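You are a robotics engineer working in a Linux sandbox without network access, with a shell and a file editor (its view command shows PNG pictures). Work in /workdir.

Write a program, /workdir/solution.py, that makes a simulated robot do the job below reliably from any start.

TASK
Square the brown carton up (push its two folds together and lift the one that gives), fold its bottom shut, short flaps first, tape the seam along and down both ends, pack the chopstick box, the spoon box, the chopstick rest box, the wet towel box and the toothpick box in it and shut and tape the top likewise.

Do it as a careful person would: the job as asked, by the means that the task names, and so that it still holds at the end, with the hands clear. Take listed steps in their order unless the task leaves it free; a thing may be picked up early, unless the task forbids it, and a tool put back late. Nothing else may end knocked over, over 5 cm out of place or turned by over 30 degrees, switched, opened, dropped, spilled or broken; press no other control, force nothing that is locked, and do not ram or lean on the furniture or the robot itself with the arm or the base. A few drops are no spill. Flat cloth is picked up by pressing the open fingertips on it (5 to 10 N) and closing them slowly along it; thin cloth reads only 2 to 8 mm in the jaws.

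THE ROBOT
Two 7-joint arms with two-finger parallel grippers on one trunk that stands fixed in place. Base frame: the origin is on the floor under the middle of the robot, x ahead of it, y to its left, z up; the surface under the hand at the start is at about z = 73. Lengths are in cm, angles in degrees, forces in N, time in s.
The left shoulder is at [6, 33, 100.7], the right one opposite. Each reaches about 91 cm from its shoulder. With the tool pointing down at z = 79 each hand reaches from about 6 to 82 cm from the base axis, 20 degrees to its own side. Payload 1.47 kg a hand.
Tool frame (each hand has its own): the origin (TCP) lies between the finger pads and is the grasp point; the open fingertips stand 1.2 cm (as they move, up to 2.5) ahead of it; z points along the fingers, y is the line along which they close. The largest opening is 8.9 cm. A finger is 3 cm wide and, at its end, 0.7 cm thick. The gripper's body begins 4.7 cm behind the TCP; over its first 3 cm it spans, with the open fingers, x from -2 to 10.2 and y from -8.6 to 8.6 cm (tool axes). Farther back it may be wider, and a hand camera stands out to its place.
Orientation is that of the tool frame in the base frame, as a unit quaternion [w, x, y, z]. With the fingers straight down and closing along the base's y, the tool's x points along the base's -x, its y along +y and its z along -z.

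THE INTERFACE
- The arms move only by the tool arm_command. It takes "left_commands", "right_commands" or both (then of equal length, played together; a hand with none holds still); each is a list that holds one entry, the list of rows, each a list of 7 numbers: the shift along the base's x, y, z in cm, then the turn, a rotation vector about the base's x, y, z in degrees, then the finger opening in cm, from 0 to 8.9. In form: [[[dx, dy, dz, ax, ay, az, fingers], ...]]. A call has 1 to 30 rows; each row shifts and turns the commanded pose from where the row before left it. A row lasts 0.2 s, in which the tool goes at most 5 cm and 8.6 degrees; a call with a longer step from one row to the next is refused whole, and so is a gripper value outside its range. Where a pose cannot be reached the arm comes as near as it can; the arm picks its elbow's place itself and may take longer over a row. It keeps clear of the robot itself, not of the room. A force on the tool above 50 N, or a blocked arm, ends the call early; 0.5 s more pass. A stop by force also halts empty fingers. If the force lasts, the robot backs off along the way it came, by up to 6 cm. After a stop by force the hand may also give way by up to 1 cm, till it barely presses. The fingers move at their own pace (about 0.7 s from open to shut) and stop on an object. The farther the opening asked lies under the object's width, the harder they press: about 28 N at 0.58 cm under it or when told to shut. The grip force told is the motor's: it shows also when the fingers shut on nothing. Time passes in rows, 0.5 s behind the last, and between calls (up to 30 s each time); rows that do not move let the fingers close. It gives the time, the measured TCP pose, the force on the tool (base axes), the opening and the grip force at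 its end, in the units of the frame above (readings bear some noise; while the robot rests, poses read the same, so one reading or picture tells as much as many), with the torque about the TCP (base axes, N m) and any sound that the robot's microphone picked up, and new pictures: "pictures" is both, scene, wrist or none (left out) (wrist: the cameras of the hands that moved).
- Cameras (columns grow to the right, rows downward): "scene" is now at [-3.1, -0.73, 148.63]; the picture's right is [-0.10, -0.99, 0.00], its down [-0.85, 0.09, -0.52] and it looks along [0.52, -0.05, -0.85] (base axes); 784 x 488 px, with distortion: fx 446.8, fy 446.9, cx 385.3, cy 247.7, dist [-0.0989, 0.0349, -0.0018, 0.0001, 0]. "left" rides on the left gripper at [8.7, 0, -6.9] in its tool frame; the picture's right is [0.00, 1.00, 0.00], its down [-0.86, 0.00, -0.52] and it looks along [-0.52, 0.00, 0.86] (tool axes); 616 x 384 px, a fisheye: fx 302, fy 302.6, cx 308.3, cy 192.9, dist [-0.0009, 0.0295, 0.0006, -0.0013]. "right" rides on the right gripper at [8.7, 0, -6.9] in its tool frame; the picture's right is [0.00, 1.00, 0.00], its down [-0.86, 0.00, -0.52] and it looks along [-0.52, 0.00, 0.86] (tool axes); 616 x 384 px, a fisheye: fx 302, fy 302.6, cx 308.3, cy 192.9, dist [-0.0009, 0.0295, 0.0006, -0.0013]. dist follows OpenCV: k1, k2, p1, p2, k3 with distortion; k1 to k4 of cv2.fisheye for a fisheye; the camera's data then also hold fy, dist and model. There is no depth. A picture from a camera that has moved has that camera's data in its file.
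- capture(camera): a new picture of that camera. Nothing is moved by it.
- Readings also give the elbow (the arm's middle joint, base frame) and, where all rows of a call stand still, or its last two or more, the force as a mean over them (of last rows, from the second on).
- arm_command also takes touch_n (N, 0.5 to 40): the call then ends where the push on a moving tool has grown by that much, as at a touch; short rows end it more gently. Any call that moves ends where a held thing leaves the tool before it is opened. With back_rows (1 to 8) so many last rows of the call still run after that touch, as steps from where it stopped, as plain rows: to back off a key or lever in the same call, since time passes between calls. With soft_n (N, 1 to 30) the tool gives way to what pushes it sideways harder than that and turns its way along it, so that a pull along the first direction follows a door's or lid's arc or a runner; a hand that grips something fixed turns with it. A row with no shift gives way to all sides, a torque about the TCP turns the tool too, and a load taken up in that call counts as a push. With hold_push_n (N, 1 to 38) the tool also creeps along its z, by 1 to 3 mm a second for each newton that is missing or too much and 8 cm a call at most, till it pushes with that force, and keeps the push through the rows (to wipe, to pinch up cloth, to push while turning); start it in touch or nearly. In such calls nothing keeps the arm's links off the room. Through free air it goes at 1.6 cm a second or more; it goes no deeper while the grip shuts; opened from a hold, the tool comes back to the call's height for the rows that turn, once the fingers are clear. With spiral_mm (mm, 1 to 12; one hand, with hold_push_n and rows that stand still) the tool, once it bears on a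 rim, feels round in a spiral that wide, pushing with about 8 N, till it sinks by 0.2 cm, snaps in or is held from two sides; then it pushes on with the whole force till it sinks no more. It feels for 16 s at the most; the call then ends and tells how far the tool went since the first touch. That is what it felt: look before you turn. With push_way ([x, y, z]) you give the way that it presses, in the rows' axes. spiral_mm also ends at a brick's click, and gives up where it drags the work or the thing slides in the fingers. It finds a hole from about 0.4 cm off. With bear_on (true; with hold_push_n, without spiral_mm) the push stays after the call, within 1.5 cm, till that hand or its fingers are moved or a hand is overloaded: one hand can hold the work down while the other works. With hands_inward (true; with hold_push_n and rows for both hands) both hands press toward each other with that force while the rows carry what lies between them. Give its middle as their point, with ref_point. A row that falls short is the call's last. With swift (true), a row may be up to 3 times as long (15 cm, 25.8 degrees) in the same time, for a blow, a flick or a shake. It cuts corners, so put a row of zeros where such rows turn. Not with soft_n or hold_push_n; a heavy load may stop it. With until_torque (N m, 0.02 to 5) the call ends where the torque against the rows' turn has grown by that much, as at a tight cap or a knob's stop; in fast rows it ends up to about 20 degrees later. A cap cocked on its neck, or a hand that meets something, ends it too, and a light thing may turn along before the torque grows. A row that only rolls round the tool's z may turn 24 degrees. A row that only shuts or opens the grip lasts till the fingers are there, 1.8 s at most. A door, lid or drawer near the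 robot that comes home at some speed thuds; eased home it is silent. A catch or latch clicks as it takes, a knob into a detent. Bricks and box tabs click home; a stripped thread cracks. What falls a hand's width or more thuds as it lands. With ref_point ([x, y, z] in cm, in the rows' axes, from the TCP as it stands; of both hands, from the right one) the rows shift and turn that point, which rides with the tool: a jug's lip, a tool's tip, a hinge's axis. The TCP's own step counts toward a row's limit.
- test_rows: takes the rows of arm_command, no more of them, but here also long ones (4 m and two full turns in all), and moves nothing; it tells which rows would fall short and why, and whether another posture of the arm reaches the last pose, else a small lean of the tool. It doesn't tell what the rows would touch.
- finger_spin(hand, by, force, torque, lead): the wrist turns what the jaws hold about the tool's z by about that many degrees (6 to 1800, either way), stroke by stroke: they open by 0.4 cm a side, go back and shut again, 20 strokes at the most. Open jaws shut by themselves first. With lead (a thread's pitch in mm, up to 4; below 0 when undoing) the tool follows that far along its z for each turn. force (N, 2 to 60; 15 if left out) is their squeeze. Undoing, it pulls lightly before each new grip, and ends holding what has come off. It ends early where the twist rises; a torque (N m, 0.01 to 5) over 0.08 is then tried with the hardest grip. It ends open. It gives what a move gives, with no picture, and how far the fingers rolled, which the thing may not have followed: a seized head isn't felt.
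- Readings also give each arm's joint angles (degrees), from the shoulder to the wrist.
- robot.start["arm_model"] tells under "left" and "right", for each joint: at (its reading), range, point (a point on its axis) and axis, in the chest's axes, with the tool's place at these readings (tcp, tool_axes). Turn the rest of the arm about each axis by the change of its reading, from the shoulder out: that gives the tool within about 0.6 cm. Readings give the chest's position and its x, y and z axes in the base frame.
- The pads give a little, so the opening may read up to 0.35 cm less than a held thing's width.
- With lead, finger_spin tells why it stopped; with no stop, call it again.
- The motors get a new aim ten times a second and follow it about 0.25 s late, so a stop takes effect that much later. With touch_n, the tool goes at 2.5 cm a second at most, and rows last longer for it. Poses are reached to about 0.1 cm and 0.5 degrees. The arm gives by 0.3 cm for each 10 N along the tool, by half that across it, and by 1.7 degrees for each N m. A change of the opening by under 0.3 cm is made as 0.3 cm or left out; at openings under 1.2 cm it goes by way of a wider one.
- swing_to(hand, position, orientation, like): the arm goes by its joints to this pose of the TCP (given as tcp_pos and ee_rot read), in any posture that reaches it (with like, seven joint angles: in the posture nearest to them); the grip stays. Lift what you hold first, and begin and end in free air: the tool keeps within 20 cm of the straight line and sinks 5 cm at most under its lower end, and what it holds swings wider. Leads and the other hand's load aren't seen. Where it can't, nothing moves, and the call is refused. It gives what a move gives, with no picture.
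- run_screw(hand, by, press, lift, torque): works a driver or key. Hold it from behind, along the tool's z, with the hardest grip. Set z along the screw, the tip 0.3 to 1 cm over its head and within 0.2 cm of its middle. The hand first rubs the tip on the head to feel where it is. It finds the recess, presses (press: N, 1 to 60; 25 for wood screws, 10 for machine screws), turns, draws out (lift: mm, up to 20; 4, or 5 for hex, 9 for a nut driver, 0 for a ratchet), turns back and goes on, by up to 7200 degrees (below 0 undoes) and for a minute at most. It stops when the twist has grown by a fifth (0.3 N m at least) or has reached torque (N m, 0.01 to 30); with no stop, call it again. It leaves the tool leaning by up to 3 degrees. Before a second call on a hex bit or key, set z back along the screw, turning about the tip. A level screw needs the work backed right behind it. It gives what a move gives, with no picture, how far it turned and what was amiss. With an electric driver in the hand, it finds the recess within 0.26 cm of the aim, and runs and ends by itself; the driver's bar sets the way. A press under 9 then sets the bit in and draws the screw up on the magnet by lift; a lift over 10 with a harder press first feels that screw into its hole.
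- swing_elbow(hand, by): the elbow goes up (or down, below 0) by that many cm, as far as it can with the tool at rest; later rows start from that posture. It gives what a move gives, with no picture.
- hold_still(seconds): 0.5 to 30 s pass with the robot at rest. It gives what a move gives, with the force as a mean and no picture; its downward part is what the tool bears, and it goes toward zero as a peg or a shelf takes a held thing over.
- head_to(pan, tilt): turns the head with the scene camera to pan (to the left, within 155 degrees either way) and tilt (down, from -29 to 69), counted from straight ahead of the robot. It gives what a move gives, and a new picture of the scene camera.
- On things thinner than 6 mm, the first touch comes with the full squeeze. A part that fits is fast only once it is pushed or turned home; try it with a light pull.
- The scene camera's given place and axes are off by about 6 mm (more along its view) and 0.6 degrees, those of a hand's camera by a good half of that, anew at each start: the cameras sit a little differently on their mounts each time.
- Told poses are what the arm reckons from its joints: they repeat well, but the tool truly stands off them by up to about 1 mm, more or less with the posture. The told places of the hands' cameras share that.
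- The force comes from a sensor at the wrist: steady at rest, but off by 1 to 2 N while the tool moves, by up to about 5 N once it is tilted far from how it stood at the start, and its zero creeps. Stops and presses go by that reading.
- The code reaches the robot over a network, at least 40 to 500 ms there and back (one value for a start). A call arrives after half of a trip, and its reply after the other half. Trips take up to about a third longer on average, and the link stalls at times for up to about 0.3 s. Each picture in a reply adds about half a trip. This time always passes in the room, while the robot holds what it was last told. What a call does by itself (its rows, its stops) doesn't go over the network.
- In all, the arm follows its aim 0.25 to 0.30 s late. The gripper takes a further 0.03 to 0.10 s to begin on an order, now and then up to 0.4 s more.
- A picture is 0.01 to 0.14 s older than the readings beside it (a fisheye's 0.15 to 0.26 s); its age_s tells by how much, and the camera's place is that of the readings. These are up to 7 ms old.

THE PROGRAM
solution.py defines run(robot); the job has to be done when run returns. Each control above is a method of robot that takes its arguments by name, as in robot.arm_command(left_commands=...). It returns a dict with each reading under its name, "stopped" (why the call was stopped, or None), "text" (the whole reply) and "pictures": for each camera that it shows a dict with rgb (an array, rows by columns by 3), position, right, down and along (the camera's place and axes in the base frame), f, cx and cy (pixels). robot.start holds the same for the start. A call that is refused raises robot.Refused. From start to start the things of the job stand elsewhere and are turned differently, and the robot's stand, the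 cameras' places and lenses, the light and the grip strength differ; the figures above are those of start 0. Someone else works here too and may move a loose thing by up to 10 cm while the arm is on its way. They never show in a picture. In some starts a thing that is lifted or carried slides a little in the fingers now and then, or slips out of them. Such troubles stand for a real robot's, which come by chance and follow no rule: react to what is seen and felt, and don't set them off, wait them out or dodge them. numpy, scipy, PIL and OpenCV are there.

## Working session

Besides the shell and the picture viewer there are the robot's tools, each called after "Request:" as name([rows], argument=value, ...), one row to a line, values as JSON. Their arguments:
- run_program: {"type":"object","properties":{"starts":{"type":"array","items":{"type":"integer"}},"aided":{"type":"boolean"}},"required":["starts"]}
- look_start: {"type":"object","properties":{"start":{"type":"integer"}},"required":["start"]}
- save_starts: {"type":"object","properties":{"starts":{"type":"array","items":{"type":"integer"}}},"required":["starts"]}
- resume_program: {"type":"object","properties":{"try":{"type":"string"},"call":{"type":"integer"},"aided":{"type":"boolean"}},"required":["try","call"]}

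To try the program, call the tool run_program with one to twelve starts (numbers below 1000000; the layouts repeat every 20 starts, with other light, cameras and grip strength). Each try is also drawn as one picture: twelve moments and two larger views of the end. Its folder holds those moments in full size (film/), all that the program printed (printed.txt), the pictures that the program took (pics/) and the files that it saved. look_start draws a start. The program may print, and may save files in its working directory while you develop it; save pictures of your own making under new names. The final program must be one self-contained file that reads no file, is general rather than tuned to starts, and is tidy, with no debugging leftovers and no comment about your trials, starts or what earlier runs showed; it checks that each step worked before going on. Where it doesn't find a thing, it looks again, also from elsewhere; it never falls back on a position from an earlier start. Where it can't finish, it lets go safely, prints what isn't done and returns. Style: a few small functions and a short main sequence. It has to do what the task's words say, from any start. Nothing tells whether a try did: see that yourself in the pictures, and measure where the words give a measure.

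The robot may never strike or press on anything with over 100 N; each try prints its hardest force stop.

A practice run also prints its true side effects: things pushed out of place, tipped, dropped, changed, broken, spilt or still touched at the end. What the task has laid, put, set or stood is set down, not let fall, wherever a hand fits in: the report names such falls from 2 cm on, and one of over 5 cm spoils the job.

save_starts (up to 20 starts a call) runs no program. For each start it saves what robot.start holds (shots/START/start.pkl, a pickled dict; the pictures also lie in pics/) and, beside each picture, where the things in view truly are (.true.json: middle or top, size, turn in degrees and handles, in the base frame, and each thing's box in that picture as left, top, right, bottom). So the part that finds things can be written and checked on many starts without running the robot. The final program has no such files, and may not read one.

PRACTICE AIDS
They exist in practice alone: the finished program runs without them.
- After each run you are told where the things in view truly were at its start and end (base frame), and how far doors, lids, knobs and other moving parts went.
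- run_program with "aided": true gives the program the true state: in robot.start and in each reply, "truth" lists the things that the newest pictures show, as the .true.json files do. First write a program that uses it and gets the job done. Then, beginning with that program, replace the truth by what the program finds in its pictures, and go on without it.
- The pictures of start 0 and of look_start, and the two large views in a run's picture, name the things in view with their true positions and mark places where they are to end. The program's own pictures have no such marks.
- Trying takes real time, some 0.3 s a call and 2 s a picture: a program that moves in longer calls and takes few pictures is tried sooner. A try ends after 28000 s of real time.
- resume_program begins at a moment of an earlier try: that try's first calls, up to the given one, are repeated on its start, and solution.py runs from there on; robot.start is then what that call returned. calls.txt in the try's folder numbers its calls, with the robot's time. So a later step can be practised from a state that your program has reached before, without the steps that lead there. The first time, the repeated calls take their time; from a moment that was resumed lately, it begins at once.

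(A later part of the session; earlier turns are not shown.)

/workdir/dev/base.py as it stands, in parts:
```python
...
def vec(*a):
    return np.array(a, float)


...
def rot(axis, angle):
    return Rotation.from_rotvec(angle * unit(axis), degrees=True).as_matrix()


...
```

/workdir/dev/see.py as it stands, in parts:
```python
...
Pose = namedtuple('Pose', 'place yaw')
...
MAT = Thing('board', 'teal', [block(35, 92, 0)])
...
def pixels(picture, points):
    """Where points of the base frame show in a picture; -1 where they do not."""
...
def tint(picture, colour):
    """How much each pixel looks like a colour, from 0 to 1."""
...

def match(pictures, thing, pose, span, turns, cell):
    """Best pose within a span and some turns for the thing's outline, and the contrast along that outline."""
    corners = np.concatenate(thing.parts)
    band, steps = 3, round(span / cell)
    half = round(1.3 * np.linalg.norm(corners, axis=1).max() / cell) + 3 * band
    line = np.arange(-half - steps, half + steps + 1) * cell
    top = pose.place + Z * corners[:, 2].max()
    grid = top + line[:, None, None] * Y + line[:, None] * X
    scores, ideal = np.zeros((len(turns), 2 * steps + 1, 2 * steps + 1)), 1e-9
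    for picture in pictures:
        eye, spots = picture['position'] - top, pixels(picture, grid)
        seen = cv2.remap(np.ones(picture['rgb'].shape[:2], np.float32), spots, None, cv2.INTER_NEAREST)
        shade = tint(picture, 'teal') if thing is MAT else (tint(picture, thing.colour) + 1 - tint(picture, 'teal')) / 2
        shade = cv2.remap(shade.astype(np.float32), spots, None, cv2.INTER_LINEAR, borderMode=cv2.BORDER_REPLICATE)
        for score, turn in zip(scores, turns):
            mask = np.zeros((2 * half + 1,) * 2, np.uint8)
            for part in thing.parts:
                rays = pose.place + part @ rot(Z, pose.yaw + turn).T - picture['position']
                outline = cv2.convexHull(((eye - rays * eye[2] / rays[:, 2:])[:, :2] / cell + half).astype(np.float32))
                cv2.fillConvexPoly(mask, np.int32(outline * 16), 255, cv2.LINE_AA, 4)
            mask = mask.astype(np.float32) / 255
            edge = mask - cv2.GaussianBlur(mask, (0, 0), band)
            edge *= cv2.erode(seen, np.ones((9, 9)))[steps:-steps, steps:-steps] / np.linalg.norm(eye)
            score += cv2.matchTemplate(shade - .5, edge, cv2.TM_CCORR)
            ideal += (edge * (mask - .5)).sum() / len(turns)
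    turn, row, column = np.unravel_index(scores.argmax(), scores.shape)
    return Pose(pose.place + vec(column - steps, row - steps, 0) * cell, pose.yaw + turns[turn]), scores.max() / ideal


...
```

View /workdir/runs/034_start6/film.png

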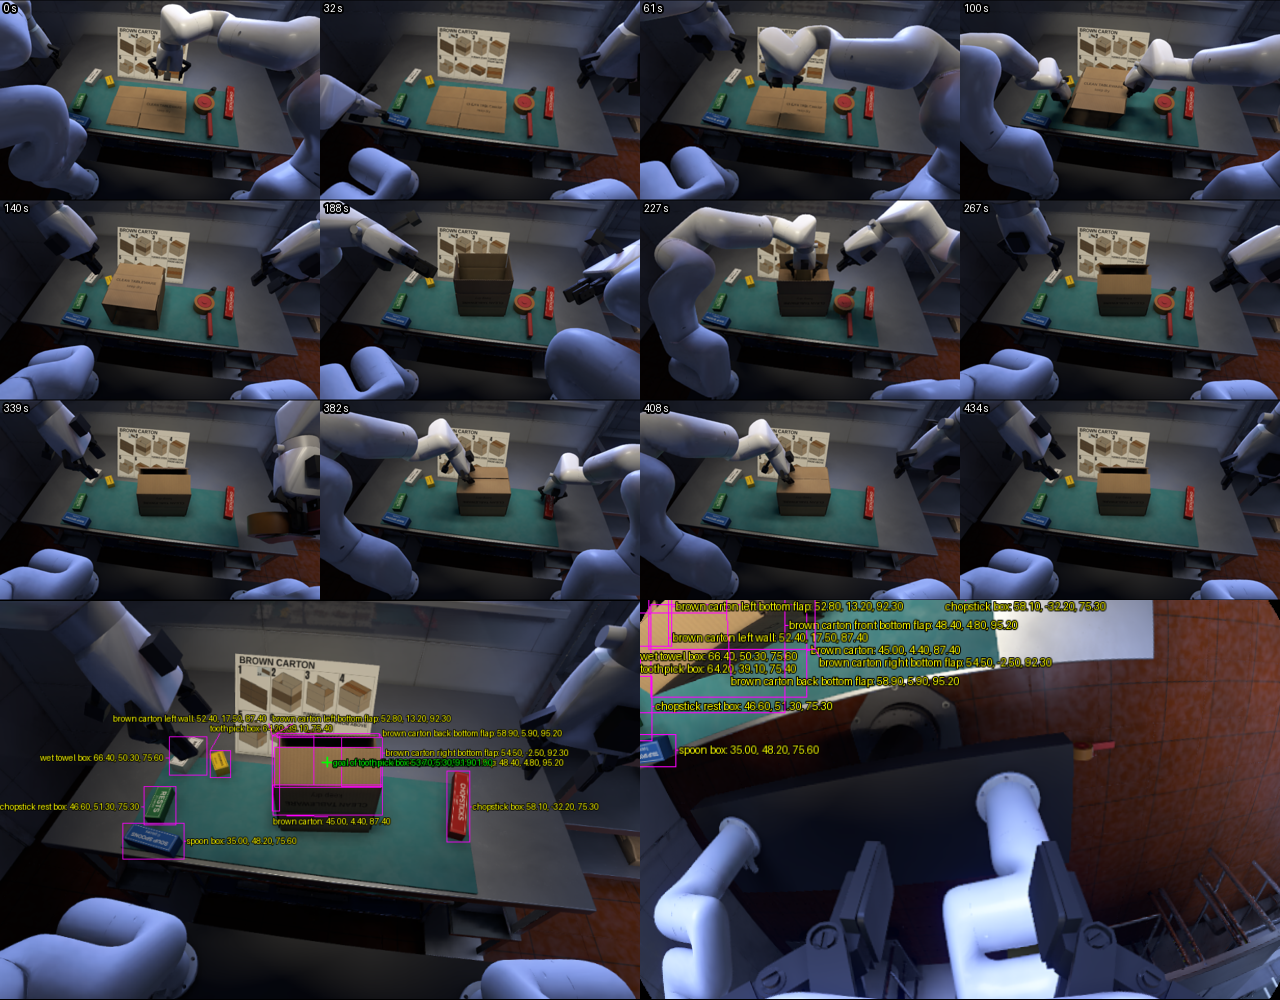

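```bash
cd /workdir; cat > dev/lk.py <<'E'
import sys,pickle,glob,time
exec(open('/workdir/dev/base.py').read()+open('/workdir/dev/see.py').read())
np.set_printoptions(precision=1,suppress=True,linewidth=200)
from PIL import Image
def load(pat):
    out=[]
    for f in sorted(glob.glob(f'/workdir/runs/{pat}/look*.pkl')):
        d=pickle.load(open(f,'rb')); d['f']=f.split('/')[-2]+'/'+f[-7:-4]; d['th']=eval(d['thing']); d['pose']=Pose(*d['pose']); d['true']=d['true'] and Pose(*d['true']); out.append(d)
    return out
def draw(pic,th,poses,im=None):
    im=pic['rgb'].copy() if im is None else im
    for p,col in zip(poses,((0,255,0),(255,0,255),(0,255,255))):
        if p is None: continue
        for part in th.parts:
            P=p.place+part@rot(Z,p.yaw).T; P=np.concatenate([P[:,None]*t+P[None]*(1-t) for t in np.linspace(0,1,9)]).reshape(-1,3)
            u=pixels(pic,P); u=u[(u!=-1).all(1)]
            if len(u): cv2.polylines(im,[np.int32(cv2.convexHull(u)*16)],True,col,1,cv2.LINE_AA,4)
    return im
def sheet(ims,cols=3,size=(616,384),name='a'):
    ims=[cv2.resize(i,size,interpolation=cv2.INTER_AREA) for i in ims]; ims=ims+[ims[0]*0]*(-len(ims)%cols)
    Image.fromarray(np.vstack([np.hstack(ims[i:i+cols]) for i in range(0,len(ims),cols)])).save(f'/workdir/v/{name}.png')
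def err(p,t): return np.r_[(p.place-t.place)[:2],(p.yaw-t.yaw+90)%180-90]
E
cat > /tmp/a.py <<'E'
exec(open('/workdir/dev/lk.py').read())
L=load('034*'); ims=[]
for d in L:
    if d['tag']=='survey' and d['true']:
        e=err(d['pose'],d['true'])
        if np.linalg.norm(e[:2])>.75 and d['thing']!='TUBE' and len(ims)<9 and not (d['f'].startswith('034_start13') and d['t']>50):
            print(d['f'],d['thing'],e); ims.append(draw(d['picture'],d['th'],[d['true'],d['pose']]))
sheet(ims,size=(560,349))
E
python /tmp/a.py
```

```text
034_start0/009 FLAT [ 0.2  1.  -1. ]
034_start0/022 LYING [ 0.1  0.8 -1. ]
034_start0/028 HALF_SHUT [ 0.4  0.9 -0.5]
034_start13/009 FLAT [ 0.3  1.1 -0.5]
034_start18/009 FLAT [ 0.   0.9 -1.5]
034_start3/009 FLAT [ 0.2  1.  -1. ]
034_start3/025 HALF_SHUT [ 0.1  0.8 -1.5]
034_start3/027 BOXES[0] [11.9  0.3  0. ]
034_start3/037 HALF_SHUT [0.2 0.8 0. ]
```

View /workdir/v/a.png

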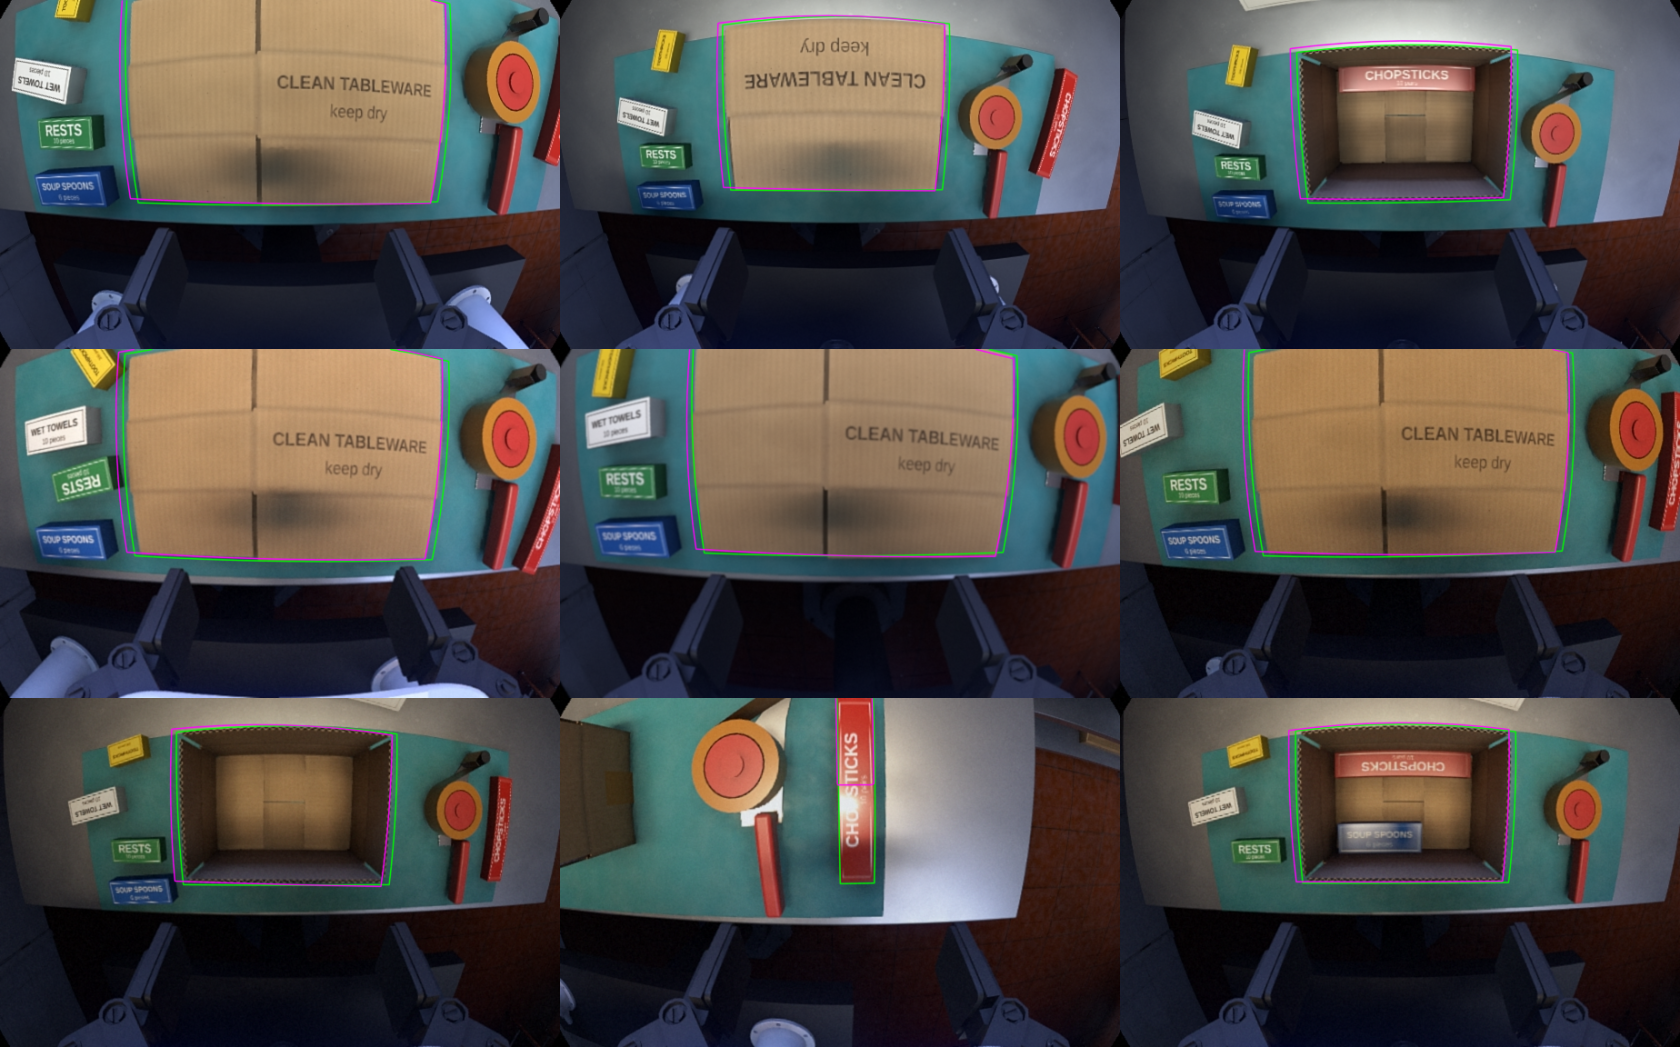

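```bash
cd /workdir; cat > /tmp/a.py <<'E'
exec(open('/workdir/dev/lk.py').read())
L=load('034_start3'); ims=[]
for d in L:
    if d['tag']=='survey' and d['thing']=='GUN' and d['t']>900:
        c=vec(53.6,-0.4-12.3,73.8); g=c+np.arange(14,-2,-.04)[:,None,None]*Z+np.arange(-12.8,12.8,.04)[:,None]*X
        im=cv2.remap(d['picture']['rgb'],pixels(d['picture'],g),None,cv2.INTER_CUBIC); im=np.uint8(np.clip(im*2.2,0,255))
        for z in range(0,13,2): cv2.putText(im,'%d -'%z,(0,int((14-z)/.04)+4),0,.5,(255,255,255))
        ims.append(im)
sheet(ims,2,(640,400))
E
python /tmp/a.py; ls runs/034_start3/pics | grep right | grep png | tr '\n' ' '; grep -n -B3 -A6 "left the tool" runs/021*/printed.txt | cut -c1-170 | tail -24; ls -d runs/021*
```

```text
000_right.png 022_right.png 027_right.png 035_right.png 080_right.png 102_right.png 146_right.png 149_right.png 165_right.png 171_right.png 179_right.png 183_right.png 214_right.png 230_right.png 249_right.png 268_right.png 274_right.png 282_right.png 294_right.png 300_right.png 308_right.png 318_right.png 324_right.png 354_right.png 382_right.png 415_right.png 443_right.png 482_right.png 496_right.png 502_right.png 509_right.png 512_right.png 558_right.png 571_right.png 577_right.png 584_right.png 587_right.png 617_right.png 631_right.png 16-6 [5.44 9.14 6.03] F [1.1, -1.4, -3.7] T 0.07 []
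17-8 [5.46 9.11 8.02] F [1.1, -1.2, -3.8] T 0.09 []
18-[]
19:  STOP stopped in row 13 (right hand): the held thing left the tool; the commanded pose is now the measured one
20-wall [ -3.96 -13.83  -6.06] F [1.2, -1.4, 0.8] T 0.0 []
21-1 [ -4.01 -13.1   -4.31] F [1.7, -1.5, 0.7] T 0.0 []
22-    W 89.6 89.6 90.4 B 89.7 89.7 88.7 88.7 T 0.0 0.8 1.0 - [35.9, 6.3, 87.4] -93.0 90
23-2 [ -4.02 -12.28  -2.63] F [1.2, -1.7, 0.5] T 0.01 []
24-    W 89.6 89.6 90.4 B 89.7 89.7 88.7 88.7 T 0.0 0.8 1.0 - [35.9, 6.3, 87.4] -93.0 90
25-3 [ -3.98 -11.47  -0.95] F [1.1, -1.4, 0.5] T 0.01 []
runs/021_start0
```

View /workdir/v/a.png

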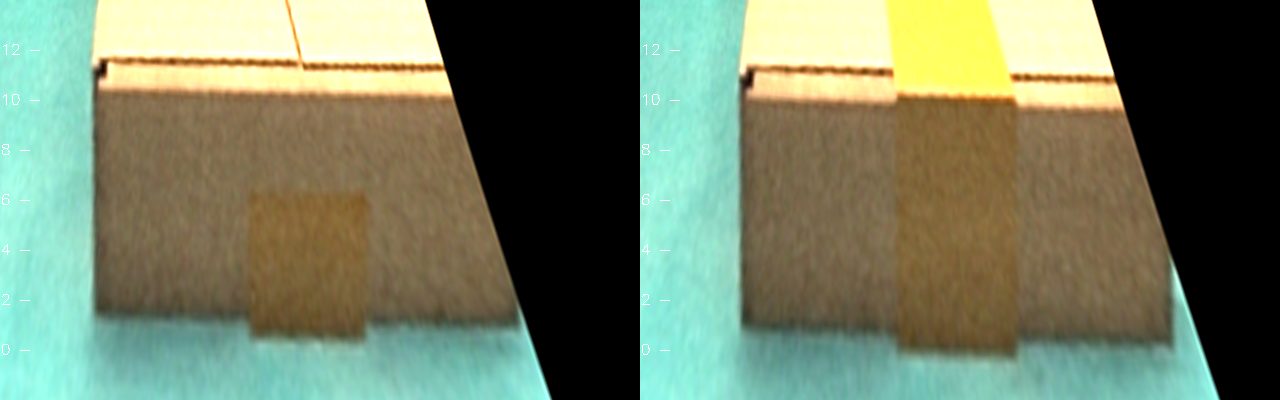

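```bash
cd /workdir; awk '$2>594 && $2<602 || $2>681 && $2<690 || $2>1033 && $2<1052' runs/034_start2/calls.txt; sed -n 1,20p runs/021_start0/printed.txt | cut -c1-150; ls runs/034_start2/film; cat > /tmp/a.py <<'E'
exec(open('/workdir/dev/lk.py').read())
sheet([np.array(Image.open(f'/workdir/runs/034_start3/pics/{n}_right.png').convert('RGB')) for n in (165,171,179,183,502,509)],3,(560,349))
E
python /tmp/a.py
```

```text
292 595.5 s arm_command
293 596.6 s arm_command
294 598.2 s arm_command
295 599.5 s arm_command
296 599.7 s capture
339 682.0 s arm_command
340 682.9 s arm_command
341 684.5 s arm_command
342 686.0 s arm_command
343 687.5 s arm_command
344 687.7 s capture
530 1034.0 s arm_command
531 1035.3 s arm_command
532 1039.4 s arm_command
533 1041.5 s arm_command
534 1045.8 s arm_command
535 1048.9 s arm_command
536 1049.0 s capture
537 1051.0 s arm_command
538 1051.1 s capture
above [  5.43 -11.01   1.64] F [1.1, -1.3, -2.8] T 0.08 []
-9 [ 5.49 -8.96  1.45] F [1.4, -1.5, -3.4] T 0.08 []
-7 [ 5.4  -6.95  1.37] F [1.5, -1.4, -3.4] T 0.09 []
-5 [ 5.52 -4.91  1.4 ] F [1.2, -1.6, -3.4] T 0.09 []
-3 [ 5.46 -2.89  1.39] F [1.3, -1.7, -3.2] T 0.09 []
-1 [ 5.39 -0.89  1.36] F [1.4, -1.5, -2.2] T 0.1 []
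1 [5.45 1.15 1.36] F [1.6, -1.7, -1.0] T 0.18 []
3 [5.45 3.13 1.34] F [1.4, -1.9, 0.2] T 0.18 []
5 [5.4  5.11 1.34] F [1.3, -2.3, 3.1] T 0.16 []
7 [5.37 7.13 1.34] F [1.6, -2.3, 3.7] T 0.17 []
9 [5.37 9.14 1.34] F [1.3, -2.8, 2.8] T 0.15 []
2 [5.43 9.16 1.88] F [1.3, -1.4, -3.4] T 0.08 []
3 [5.41 9.12 3.07] F [1.1, -1.5, -3.6] T 0.09 []
4 [5.41 9.13 4.01] F [1.1, -1.2, -3.8] T 0.09 []
5 [5.44 9.17 5.05] F [1.1, -1.2, -3.5] T 0.09 []
6 [5.44 9.14 6.03] F [1.1, -1.4, -3.7] T 0.07 []
8 [5.46 9.11 8.02] F [1.1, -1.2, -3.8] T 0.09 []
[]
  STOP stopped in row 13 (right hand): the held thing left the tool; the commanded pose is now the measured one
wall [ -3.96 -13.83  -6.06] F [1.2, -1.4, 0.8] T 0.0 []
00_0s.png
01_84s.png
02_187s.png
03_427s.png
04_552s.png
05_669s.png
06_751s.png
07_842s.png
08_914s.png
09_1051s.png
10_1099s.png
11_1142s.png
```

View /workdir/v/a.png

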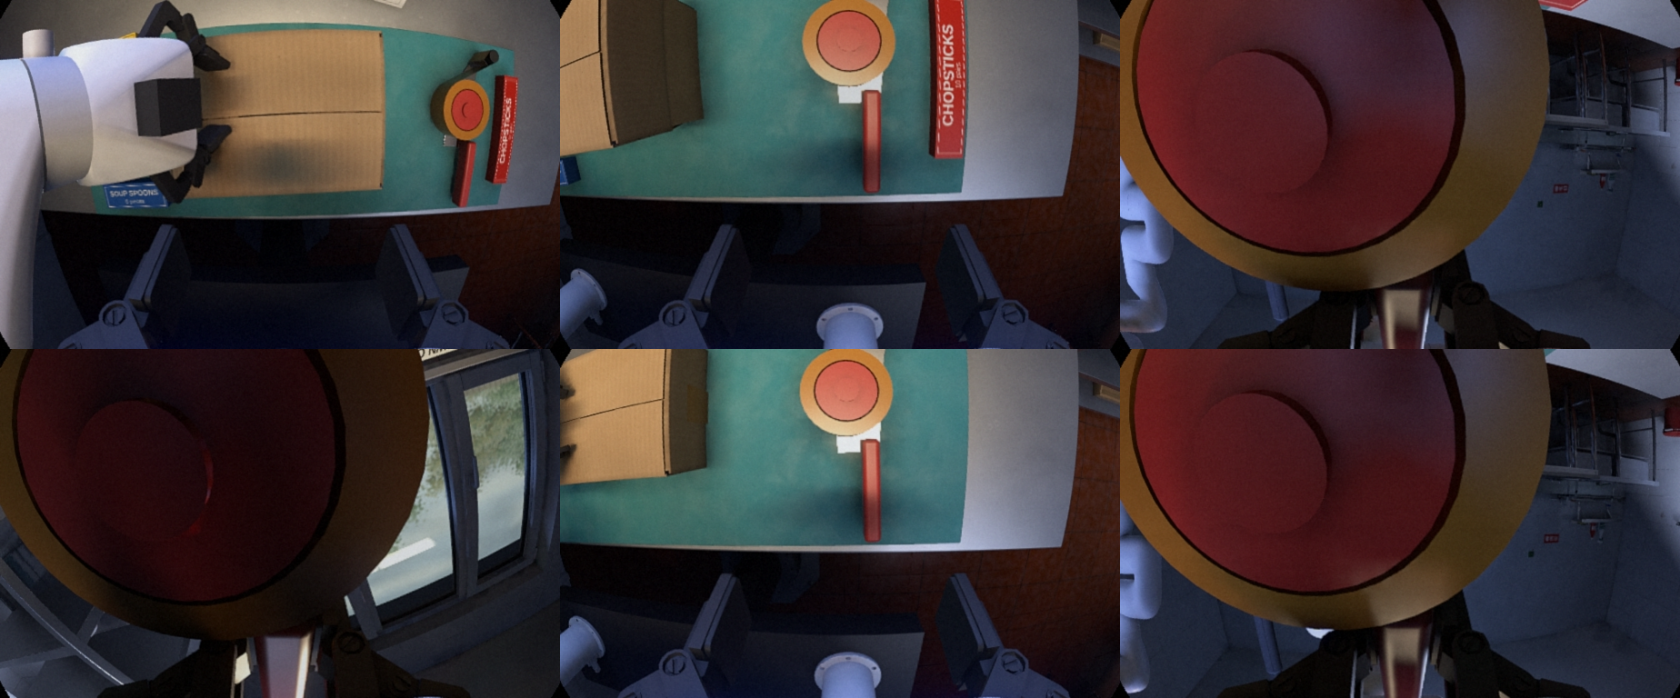

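```bash
cd /workdir; cp dev/see.py dev/see_old.py; python - <<'E'
s=open('/workdir/dev/see.py').read()
i=s.index('def match(')
s=s[:i]+'''def shade(picture, thing):
    """1 where a pixel has the thing's colour, 0 on the board and a half elsewhere."""
    return tint(picture, 'teal') if thing is MAT else (tint(picture, thing.colour) + 1 - tint(picture, 'teal')) / 2


def plan_view(picture, image, middle, cell, half):
    """An image of the picture's size laid out on the level plane through a point, and which of its cells are in view."""
    line = np.arange(-half, half + 1) * cell
    spots = pixels(picture, middle + line[:, None, None] * Y + line[:, None] * X)
    seen = cv2.remap(np.ones(image.shape[:2], np.float32), spots, None, cv2.INTER_NEAREST)
    return cv2.remap(image.astype(np.float32), spots, None, cv2.INTER_LINEAR, borderMode=cv2.BORDER_REPLICATE), cv2.erode(seen, np.ones((5, 5)))


def silhouette(picture, thing, pose, middle, cell, half):
    """The cells of such a plan view that the thing covers."""
    mask, eye = np.zeros((2 * half + 1,) * 2, np.uint8), picture['position'] - middle
    for part in thing.parts:
        rays = pose.place + part @ rot(Z, pose.yaw).T - picture['position']
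        outline = cv2.convexHull(((eye - rays * eye[2] / rays[:, 2:])[:, :2] / cell + half).astype(np.float32))
        cv2.fillConvexPoly(mask, np.int32(outline * 16), 255, cv2.LINE_8, 4)
    return mask.astype(np.float32) / 255


def extent(thing):
    corners = np.concatenate(thing.parts)
    return corners[:, 2].max(), 1.3 * np.linalg.norm(corners, axis=1).max()


def match(picture, thing, pose, span, turns, cell=.5):
    """Best pose within a span and some turns for the thing's outline, and the contrast along that outline."""
    height, radius = extent(thing)
    middle, half, steps = pose.place + Z * height, round(radius / cell) + 9, round(span / cell)
    view, seen = plan_view(picture, shade(picture, thing), middle, cell, half + steps)
    scores = []
    for turn in turns:
        mask = silhouette(picture, thing, Pose(pose.place, pose.yaw + turn), middle, cell, half)
        edge = mask - cv2.GaussianBlur(mask, (0, 0), 3)
        scores.append(cv2.matchTemplate((view - .5) * seen, edge, cv2.TM_CCORR) / (edge * mask).sum())
    turn, row, column = np.unravel_index(np.argmax(scores), np.shape(scores))
    return Pose(pose.place + vec(column - steps, row - steps, 0) * cell, pose.yaw + turns[turn]), np.max(scores)


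def fit(picture, thing, pose, cell=.1):
    """Fit the thing's outline to the edges near it; return the pose and the share of the outline that lies on an edge."""
    height, radius = extent(thing)
    half, image = round(radius / cell) + 20, shade(picture, thing)
    for window in (16, 10):
        middle, offsets = pose.place + Z * height, np.arange(-window, window + 1)
        view, seen = plan_view(picture, image, middle, cell, half)
        mask = silhouette(picture, thing, pose, middle, cell, half)
        rim = np.concatenate(cv2.findContours(np.uint8(mask), cv2.RETR_EXTERNAL, cv2.CHAIN_APPROX_NONE)[0])[::3, 0]
        normals = -np.stack(np.gradient(cv2.GaussianBlur(mask, (0, 0), 4))[::-1], -1)[rim[:, 1], rim[:, 0]]
        normals /= np.linalg.norm(normals, axis=1, keepdims=True) + 1e-9
        rays = np.float32(rim[:, None] + offsets[:, None] * normals[:, None])
        profiles = cv2.remap(cv2.GaussianBlur(view, (0, 0), 1.5), rays, None, cv2.INTER_LINEAR)
        drops = (profiles[:, :-4] - profiles[:, 4:]) * cv2.remap(seen, rays, None, cv2.INTER_NEAREST)[:, 4:]
        misses, strength = offsets[2:-2][drops.argmax(1)] * cell, np.clip(drops.max(1) / .3, 0, 1) ** 2
        arms = (rim - half) * cell
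        slopes = np.c_[normals, np.radians(arms[:, 0] * normals[:, 1] - arms[:, 1] * normals[:, 0]), (normals @ rot(Z, pose.yaw)[:2, :2]) ** 2]
        change, weights = np.zeros(5), strength
        for tolerance in (1, .7, .5, .3, .2, .2):
            change = np.linalg.solve(slopes.T * weights @ slopes + np.diag([.3, .3, .01, 2, 2]), slopes.T * weights @ misses)
            weights = strength / (1 + ((misses - slopes @ change) / tolerance) ** 4)
        pose = Pose(pose.place + vec(*change[:2], 0), pose.yaw + change[2])
    fit.grow = change[3:]
    return pose, weights.mean()
'''
open('/workdir/dev/see.py','w').write(s)
E
cat > /tmp/a.py <<'E'
exec(open('/workdir/dev/lk.py').read())
L=load('034*'); seen=set(); t0=time.time()
for d in L:
    if d['tag']=='survey' and d['true']:
        key=(d['f'][:11],d['thing'],tuple(d['pose'].place.round(1)))
        if key in seen: continue
        seen.add(key)
        pr=Pose(d['true'].place+vec(1.2,-1,0),d['true'].yaw+3)
        p,q=match(d['picture'],d['th'],pr,12,np.arange(-30,31,5)); r,s=fit(d['picture'],d['th'],p)
        print('%-16s %-9s old %-17s match %-17s %.2f fit %-17s %.2f'%(d['f'][9:],d['thing'],err(d['pose'],d['true']),err(p,d['true']),q,err(r,d['true']),s),fit.grow)
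print(time.time()-t0)
E
python /tmp/a.py
```

```text
0/003            BOXES[1]  old [ 0.1 -0.1 -0.5]  match [ 0.2  0.  -2. ]  0.59 fit [ 0.1 -0.  -0.3]  0.99 [0.2 0.1]
0/004            BOXES[1]  old [-0.   0.  -0.5]  match [ 0.2  0.  -2. ]  0.53 fit [-0.   0.1 -0.4]  0.99 [0.1 0.1]
0/006            GUN       old [ 0.1 -0.3  0.5]  match [ 0.2 -0.5 -2. ]  0.51 fit [ 0.1 -0.3  0.3]  0.78 [ 0.2 -0.1]
0/007            GUN       old [0.  0.3 0.5]     match [ 0.2  0.5 -2. ]  0.47 fit [0.1 0.4 0.1]     0.77 [ 0.2 -0. ]
0/009            FLAT      old [ 0.2  1.  -1. ]  match [ 0.2  1.  -2. ]  0.41 fit [ 0.1  0.2 -1. ]  0.61 [-0.  -0.7]
0/011            TUBE      old [-0.1  0.5  0. ]  match [-2.3  1.5 -2. ]  0.32 fit [-3.1  1.  -0.1]  0.43 [-0.  -0.4]
0/013            STANDING  old [-0.2 -0.3  0. ]  match [ 0.2 -0.5 -2. ]  0.32 fit [ 0.   0.1 -0. ]  0.87 [-0.2 -0.3]
0/015            HALF_SHUT old [0.4 0.5 0. ]     match [ 0.2  0.5 -2. ]  0.43 fit [-0.   0.1  0.2]  0.80 [-0.3 -0.4]
0/016            HALF_SHUT old [ 0.3  0.6 -0.5]  match [ 0.7  1.  -2. ]  0.42 fit [ 0.   0.5 -0.5]  0.71 [-0.3  0. ]
0/020            HALF_SHUT old [ 0.4  0.6 -0.5]  match [ 0.2  0.5 -2. ]  0.49 fit [ 0.   0.1 -0.3]  0.86 [-0.2 -0.4]
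0/022            LYING     old [ 0.1  0.8 -1. ]  match [ 0.2  1.  -2. ]  0.48 fit [-0.1  0.1 -0.1]  0.90 [-0.2 -0.5]
0/024            HALF_SHUT old [ 0.4 -0.5  0. ]  match [ 0.2  1.  -2. ]  0.37 fit [ 0.1  0.1 -0.2]  0.90 [-0.2 -0.6]
0/026            BOXES[0]  old [-0.1  0.2  0.5]  match [ 0.2  0.  -2. ]  0.47 fit [0.  0.1 0.3]     0.89 [-0.1  0. ]
0/028            HALF_SHUT old [ 0.4  0.9 -0.5]  match [ 0.7  1.  -2. ]  0.35 fit [ 0.1  0.2 -0.3]  0.90 [-0.2 -0.6]
0/030            BOXES[1]  old [0.1 0.  0. ]     match [ 0.2  0.  -2. ]  0.57 fit [ 0.1  0.1 -0. ]  0.99 [0.1 0.1]
1/003            BOXES[1]  old [ 0.4 -0.1 -0.5]  match [ 0.7 -0.5 -2. ]  0.47 fit [ 0.4 -0.  -0.6]  0.98 [-0.1  0. ]
1/004            BOXES[1]  old [-0.4 -0.1 -0.5]  match [-0.3  0.5 -2. ]  0.45 fit [-0.4  0.  -0.5]  0.98 [-0.1  0. ]
1/006            GUN       old [0.2 0.2 0.5]     match [ 0.2  0.  -2. ]  0.51 fit [0.2 0.1 0.1]     0.74 [ 0.2 -0. ]
1/007            GUN       old [-0.  -0.1  0.5]  match [ 0.2  0.  -2. ]  0.49 fit [ 0.  -0.1  0.1]  0.72 [ 0.2 -0. ]
1/009            FLAT      old [-0.   0.7 -1.5]  match [ 0.2  0.5 -2. ]  0.46 fit [ 0.   0.  -1.5]  0.53 [ 0.2 -0.6]
13/003           BOXES[1]  old [-0.1  0.1  0. ]  match [ 0.2  0.  -2. ]  0.53 fit [-0.1  0.   0.4]  0.99 [0.1 0.1]
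13/004           BOXES[1]  old [ 0.3 -0.1  0. ]  match [ 0.2  0.  -2. ]  0.48 fit [ 0.3 -0.   0.3]  0.99 [0.1 0.1]
13/006           GUN       old [0.6 0.1 0.5]     match [ 0.7  0.  -2. ]  0.50 fit [ 0.6 -0.   0.9]  0.80 [ 0.1 -0.1]
13/007           GUN       old [-0.4 -0.2  1. ]  match [-0.3  0.   3. ]  0.45 fit [-0.4 -0.2  1. ]  0.78 [ 0.1 -0.1]
13/009           FLAT      old [ 0.3  1.1 -0.5]  match [ 0.7  1.5 -2. ]  0.35 fit [ 0.2  1.2 -0.2]  0.40 [-0.1  0. ]
18/003           BOXES[1]  old [-0.1  0.6 -0.5]  match [-0.3  0.5 -2. ]  0.57 fit [-0.2  0.6 -0.5]  0.98 [0.1 0.1]
18/004           BOXES[1]  old [ 0.2 -0.6 -0.5]  match [ 0.2 -0.5 -2. ]  0.52 fit [ 0.2 -0.6 -0.3]  0.98 [0.1 0.1]
18/006           GUN       old [0.1 0.2 0. ]     match [ 0.2  0.  -2. ]  0.47 fit [0.2 0.1 0.3]     0.67 [ 0.2 -0. ]
18/007           GUN       old [0.4 0.1 0. ]     match [ 0.2  0.  -2. ]  0.47 fit [0.4 0.  0.1]     0.69 [ 0.3 -0. ]
18/009           FLAT      old [ 0.   0.9 -1.5]  match [ 0.2  1.  -2. ]  0.46 fit [ 0.   0.3 -1.3]  0.52 [ 0.2 -0.5]
2/003            BOXES[1]  old [ 0.2 -0.3  0. ]  match [ 0.2 -0.5  3. ]  0.54 fit [ 0.2 -0.1  0. ]  0.98 [-0.1  0.1]
2/004            BOXES[1]  old [-0.3 -0.1  0. ]  match [-0.3  0.5  3. ]  0.50 fit [-0.3  0.   0. ]  0.98 [-0.1  0.1]
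2/006            GUN       old [ 0.5 -0.1  1. ]  match [ 0.2  0.  -2. ]  0.51 fit [ 0.4 -0.1  0.8]  0.67 [0.3 0. ]
2/007            GUN       old [0.1 0.2 1. ]     match [0.2 0.  3. ]     0.51 fit [0.1 0.2 0.8]     0.67 [0.3 0. ]
2/009            FLAT      old [-0.1 -0.3 -0.5]  match [ 0.2  0.  -2. ]  0.47 fit [-0.2  0.2 -0.7]  0.55 [-0.1 -0.4]
2/011            TUBE      old [-0.3  1.2  0. ]  match [-1.8  1.5 -2. ]  0.41 fit [-0.5  1.  -0. ]  0.70 [-0.1 -0.2]
2/013            STANDING  old [0.  0.1 0. ]     match [ 0.2  0.5 -2. ]  0.42 fit [-0.   0.1  0.1]  0.91 [ 0.1 -0.1]
2/015            HALF_SHUT old [0.1 0.3 0.5]     match [ 0.2  0.  -2. ]  0.51 fit [0.  0.1 0.2]     0.80 [-0.  -0.1]
2/016            HALF_SHUT old [0.1 0.4 0. ]     match [ 0.2  0.5 -2. ]  0.46 fit [0.1 0.1 0.3]     0.74 [-0.  -0.2]
2/020            HALF_SHUT old [0.1 0.3 0. ]     match [ 0.2  0.  -2. ]  0.62 fit [0.  0.1 0.2]     0.87 [-0.  -0.1]
2/023            LYING     old [-0.  -0.1  0. ]  match [ 0.2  0.5 -2. ]  0.59 fit [-0.   0.1  0. ]  0.88 [ 0.1 -0.2]
2/025            HALF_SHUT old [ 0.2 -0.3  0. ]  match [ 0.2  0.  -2. ]  0.42 fit [ 0.2  0.1 -0.1]  0.93 [ 0.  -0.3]
2/027            BOXES[0]  old [0. 0. 0.]        match [ 0.2  0.  -2. ]  0.64 fit [0.  0.  0.1]     0.99 [0.2 0.1]
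2/031            BOXES[0]  old [-0.   0.1  0.5]  match [ 0.2  0.  -2. ]  0.62 fit [-0.   0.1  0.5]  0.97 [0.1 0.1]
2/033            HALF_SHUT old [ 0.3 -0.2  0. ]  match [ 0.2  0.  -2. ]  0.42 fit [ 0.2  0.1 -0.1]  0.93 [ 0.  -0.3]
2/035            BOXES[1]  old [-0.  -0.3  0.5]  match [ 0.2 -0.5  3. ]  0.48 fit [-0.  -0.1  0.2]  0.98 [-0.1  0.1]
2/037            HALF_SHUT old [ 0.1 -0.2  0. ]  match [ 0.2  0.  -2. ]  0.42 fit [ 0.2  0.1 -0.1]  0.93 [ 0.  -0.3]
2/039            BOXES[1]  old [-0.1 -0.3 -0.5]  match [ 0.2 -0.5  3. ]  0.49 fit [-0.1 -0.1 -0.7]  0.97 [-0.1  0. ]
2/041            HALF_SHUT old [0.1 0.5 0. ]     match [ 0.2  0.  -2. ]  0.43 fit [0.1 0.1 0.1]     0.93 [ 0.1 -0.3]
2/043            BOXES[2]  old [ 0.1 -0.2 -0.5]  match [ 0.2 -0.5 -2. ]  0.46 fit [ 0.  -0.   0.1]  0.97 [-0.1 -0. ]
2/047            BOXES[2]  old [ 0.  -0.3 -0.5]  match [ 0.2 -0.5 -2. ]  0.44 fit [ 0.  -0.1 -1. ]  0.98 [-0.1  0. ]
2/049            HALF_SHUT old [0.1 0.4 0. ]     match [ 0.2  0.  -2. ]  0.44 fit [0.1 0.1 0. ]     0.93 [ 0.1 -0.3]
2/051            BOXES[3]  old [ 0.1 -0.3  0. ]  match [ 0.2  0.  -2. ]  0.76 fit [ 0.  -0.1 -0.2]  0.99 [-0.1 -0. ]
2/055            BOXES[4]  old [-0.1 -0.1 -0.5]  match [0.2 0.  8. ]     0.35 fit [-0.2 -0.1 -0.7]  0.83 [-0.   0.1]
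2/059            SHUT      old [0.3 0.4 0. ]     match [ 0.2  0.5 -2. ]  0.51 fit [ 0.1  0.  -0.3]  0.81 [-0.1 -0.3]
2/064            SHUT      old [ 0.3  0.1 -0.5]  match [ 0.2  0.  -2. ]  0.60 fit [ 0.1  0.1 -0.3]  0.88 [-0.1 -0.3]
2/065            SHUT      old [ 0.3  0.4 -0.5]  match [ 0.2  0.5 -2. ]  0.44 fit [ 0.1  0.1 -0.5]  0.69 [-0.1 -0.3]
2/071            SHUT      old [0.2 0.  0.5]     match [ 0.2  0.  -2. ]  0.59 fit [0.1 0.  0.5]     0.87 [-0.1 -0.2]
2/072            SHUT      old [0.3 0.3 0.5]     match [0.2 0.5 3. ]     0.43 fit [ 0.1 -0.1  0.5]  0.69 [-0.1 -0.3]
3/003            BOXES[1]  old [-0.1 -0.5 -0.5]  match [-0.3  0.   3. ]  0.33 fit [-0.2 -0.4 -0.2]  0.86 [-0.1 -0. ]
3/004            BOXES[1]  old [ 0.   0.1 -1. ]  match [0.2 0.5 3. ]     0.36 fit [ 0.   0.3 -0.3]  0.83 [-0.1 -0. ]
3/006            GUN       old [0.2 0.1 0.5]     match [ 0.2  0.  -2. ]  0.52 fit [ 0.2 -0.   0.5]  0.74 [ 0.2 -0.1]
3/007            GUN       old [-0.   0.2  0.5]  match [-0.3  0.5 -2. ]  0.53 fit [-0.1  0.1  0.6]  0.76 [ 0.1 -0. ]
3/009            FLAT      old [ 0.2  1.  -1. ]  match [ 0.2  1.  -2. ]  0.41 fit [-0.3  0.2 -0.7]  0.60 [-0.4 -0.7]
3/011            TUBE      old [-0.1  1.5  0.5]  match [ 0.2  1.  -2. ]  0.34 fit [-0.1  1.   0.3]  0.67 [ 0.  -0.4]
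3/013            STANDING  old [ 0.   0.2 -0.5]  match [ 0.2  0.5 -2. ]  0.34 fit [-0.  -0.1 -0.2]  0.78 [-0.1 -0.3]
3/015            HALF_SHUT old [-0.4 -0.5  0. ]  match [ 0.2 -0.5 -2. ]  0.41 fit [-0.1  0.  -0.2]  0.82 [-0.2 -0.4]
3/016            HALF_SHUT old [ 0.1 -0.5 -0.5]  match [ 0.2  0.5 -2. ]  0.48 fit [-0.1 -0.  -0.2]  0.68 [-0.2 -0.4]
3/017            HALF_SHUT old [-0.2  0.5 -1. ]  match [-0.3  1.  -2. ]  0.36 fit [-0.   0.5 -0.4]  0.69 [-0.2  0. ]
3/021            HALF_SHUT old [-0.1 -0.   1.5]  match [0.2 0.  3. ]     0.49 fit [-0.  -0.  -0.3]  0.86 [-0.2 -0.3]
3/023            LYING     old [-0.   0.6 -0.5]  match [ 0.2  0.5 -2. ]  0.55 fit [-0.1  0.1  0.1]  0.77 [-0.  -0.4]
3/025            HALF_SHUT old [ 0.1  0.8 -1.5]  match [ 0.2 -0.5 -2. ]  0.35 fit [ 0.1  0.2 -0.4]  0.87 [-0.1 -0.5]
3/027            BOXES[0]  old [11.9  0.3  0. ]  match [ 0.7  0.  -2. ]  0.59 fit [ 0.2  0.1 -0. ]  0.88 [0.1 0.1]
3/029            HALF_SHUT old [-0.   0.7 -1.5]  match [ 0.2 -0.5 -2. ]  0.35 fit [ 0.1  0.2 -0.5]  0.87 [-0.2 -0.5]
3/031            BOXES[0]  old [0.2 0.1 0.5]     match [ 0.7  0.  -2. ]  0.54 fit [-0.1  0.1  0.4]  0.97 [-0.1  0.1]
3/033            HALF_SHUT old [ 0.3 -0.3  0. ]  match [ 0.7 -0.5 -2. ]  0.37 fit [ 0.   0.3 -0.4]  0.82 [-0.1 -0.5]
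3/035            BOXES[1]  old [ 0.1 -0.3  0. ]  match [ 0.2 -0.5 -2. ]  0.30 fit [-0.  -0.  -0.2]  0.86 [-0.1 -0. ]
3/037            HALF_SHUT old [0.2 0.8 0. ]     match [ 0.2 -0.5 -2. ]  0.36 fit [-0.   0.2 -0.5]  0.86 [-0.1 -0.5]
3/039            BOXES[2]  old [-0.1 -0.1 -0.5]  match [-0.3  0.  -2. ]  0.46 fit [-0.2 -0.   0.9]  0.78 [0.  0.3]
3/041            HALF_SHUT old [0.3 0.8 0. ]     match [ 0.2  1.  -2. ]  0.37 fit [ 0.   0.2 -0.5]  0.85 [-0.1 -0.5]
3/044            BOXES[3]  old [-0.   0.1 -0.5]  match [-0.3  0.5  3. ]  0.55 fit [-0.   0.  -0.1]  0.72 [0. 0.]
3/048            BOXES[4]  old [-1.4  0.3 -8.5]  match [-1.3  0.  -7. ]  0.27 fit [-0.8  0.  -6.1]  0.65 [0.3 0.6]
3/052            SHUT      old [-0.3 -0.5  0.5]  match [-0.3  1.   3. ]  0.45 fit [-0.   0.1  0.5]  0.79 [-0.3 -0.5]
3/053            SHUT      old [-0.2  0.6  0. ]  match [0.2 1.  3. ]     0.41 fit [0.  1.1 0.3]     0.69 [-0.3  0.6]
3/057            SHUT      old [-0.2 -0.3  0. ]  match [-0.3  0.5  3. ]  0.52 fit [0.  0.2 0.1]     0.87 [-0.2 -0.4]
3/058            SHUT      old [-0.3  0.7  0. ]  match [-0.3  0.5 -2. ]  0.41 fit [0.  0.  0.1]     0.68 [-0.3 -0.5]
3/062            SHUT      old [-0.3 -0.5  1. ]  match [ 0.2  0.5 -2. ]  0.50 fit [ 0.  -0.   0.6]  0.85 [-0.2 -0.4]
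6/004            BOXES[1]  old [-0.   0.5  0. ]  match [-0.3  0.5 -2. ]  0.40 fit [-0.   0.5  0.2]  0.81 [0.1 0.1]
6/005            BOXES[1]  old [ 0.2 -0.6  0. ]  match [ 0.2 -0.5 -2. ]  0.30 fit [ 0.2 -0.6  0.1]  0.77 [0.1 0.1]
6/007            GUN       old [-0.1  0.   0. ]  match [-0.3  0.  -2. ]  0.53 fit [-0.1  0.  -0.2]  0.80 [ 0.2 -0.1]
6/008            GUN       old [ 0.   0.1 -0.5]  match [-0.3  0.  -2. ]  0.51 fit [-0.   0.1 -0.3]  0.75 [ 0.1 -0.1]
6/010            FLAT      old [ 0.5  1.  -1.5]  match [ 0.7  1.  -2. ]  0.42 fit [ 0.3  0.2 -1.3]  0.53 [-0.1 -0.7]
6/012            TUBE      old [ 0.3  1.4 -0.5]  match [-1.8  1.   3. ]  0.35 fit [ 0.   0.8 -0.2]  0.66 [-0.2 -0.5]
6/014            STANDING  old [-0.1 -0.6  0.2]  match [ 0.2 -0.5  3. ]  0.28 fit [ 0.1 -0.   0.1]  0.85 [-0.2 -0.4]
6/016            HALF_SHUT old [ 0.6 -0.6  0.2]  match [ 0.2 -0.5  3. ]  0.43 fit [ 0.2 -0.6  0.2]  0.71 [-0.3 -0. ]
6/017            HALF_SHUT old [0.3 0.6 0.2]     match [0.2 0.5 3. ]     0.35 fit [-0.   0.7  0.2]  0.64 [-0.3  0.2]
6/021            HALF_SHUT old [ 0.5 -0.5  0.2]  match [0.2 0.  3. ]     0.49 fit [ 0.1 -0.1  0. ]  0.74 [-0.3 -0.4]
6/022            HALF_SHUT old [ 0.4  0.5 -0.3]  match [ 0.7  0.5 -2. ]  0.41 fit [ 0.1  0.7 -0.1]  0.70 [-0.3  0.2]
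6/026            HALF_SHUT old [ 0.5 -0.6 -0.3]  match [0.2 0.  3. ]     0.49 fit [ 0.1 -0.2 -0.4]  0.73 [-0.3 -0.4]
6/027            HALF_SHUT old [ 0.4  0.4 -0.8]  match [ 0.7  0.5 -2. ]  0.44 fit [ 0.1  0.6 -0.5]  0.70 [-0.3  0.3]
11.261487007141113
```

```bash
cd /workdir; cat > /tmp/a.py <<'E'
exec(open('/workdir/dev/lk.py').read())
L={d['f'][9:]:d for d in load('034*')}; ims=[]
for k in ('0/011','2/011','3/048','6/004'):
    d=L[k]; ims+= [draw(d['picture'],d['th'],[d['true']])]
for k in ('0/011','2/011','3/048','6/004'):
    d=L[k]; ims+= [cv2.cvtColor(np.uint8(255*shade(d['picture'],d['th'])),cv2.COLOR_GRAY2RGB)]
for k in ('3/045','3/046','3/047','6/003'):
    d=L[k]; print(d['tag'],d['thing']); ims+= [draw(d['picture'],d['th'],[d['true'],d['pose']])]
sheet(ims,4,(480,300))
E
python /tmp/a.py; grep -h -E "find" runs/034_start{0,3,6}/printed.txt | grep -v carton | cut -c1-90
```

```text
find HALF_SHUT
survey HALF_SHUT
find BOXES[4]
find again BOXES[1]
    2 find board [43.4  0. ] 0 q 0.71 err None
    2 find spoon box [31.4 33. ] -90 q 0.63 err [-0.9 -0.6 -2. ]
   27 find tape gun [ 39.8 -30. ] 0 q 0.70 err None
  286 find tape gun [ 39.8 -30. ] 0 q 0.70 err None
  500 find chopstick box [ 47.6 -43.8] -12 q 0.67 err [0.3 0.7 2. ]
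  560 find spoon box [31.4 33. ] -90 q 0.61 err [-0.9 -0.6 -2. ]
    2 find board [49.4 -3. ] 0 q 0.70 err None
    2 find spoon box [36.8 29.4] -90 q 0.55 err [-0.5  1.1 -3. ]
   22 find tape gun [ 45.8 -34.2] 0 q 0.75 err None
  274 find tape gun [ 45.8 -34.2] 0 q 0.75 err None
  490 find chopstick box [ 49.4 -44.4] 0 q 0.65 err [-0.8  1.7 -1. ]
  537 find chopstick box [ 50.  -44.4] 0 q 0.66 err [-0.3  1.9 -1. ]
  598 find spoon box [37.4 29.4] -90 q 0.55 err [ 0.1  1.1 -3. ]
  655 find chopstick rest box [44.6 29.4] -84 q 0.63 err [-0.7  1.2  7. ]
  708 find wet towel box [54.8 38.4] -84 q 0.42 err [ 0.2  1.4 -1. ]
  714 find again wet towel box [54.2 36.6] -84 q 0.57 err [-0.4 -0.4 -1. ]
  768 find toothpick box [64.4 30. ] -78 q 0.59 err [0.1 1.1 3. ]
  921 find tape gun [ 45.8 -34.2] 0 q 0.73 err None
 1069 find tape gun [ 47.  -34.2] 5 q 0.75 err None
    4 find board [50.6 12. ] 0 q 0.56 err None
    4 find spoon box [45.8 45. ] 36 q 0.35 err [ 10.8  -3.2 -46. ]
   12 find again spoon box [36.2 48.6] 84 q 0.51 err [1.2 0.4 2. ]
   35 find tape gun [ 46.4 -19.8] 0 q 0.68 err None
  301 find tape gun [ 46.4 -19.8] 0 q 0.67 err None
  370 find tape gun [ 57.8 -30.6] -10 q 0.30 err None
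  417 find tape gun [ 57.8 -30.6] -10 q 0.30 err None
```

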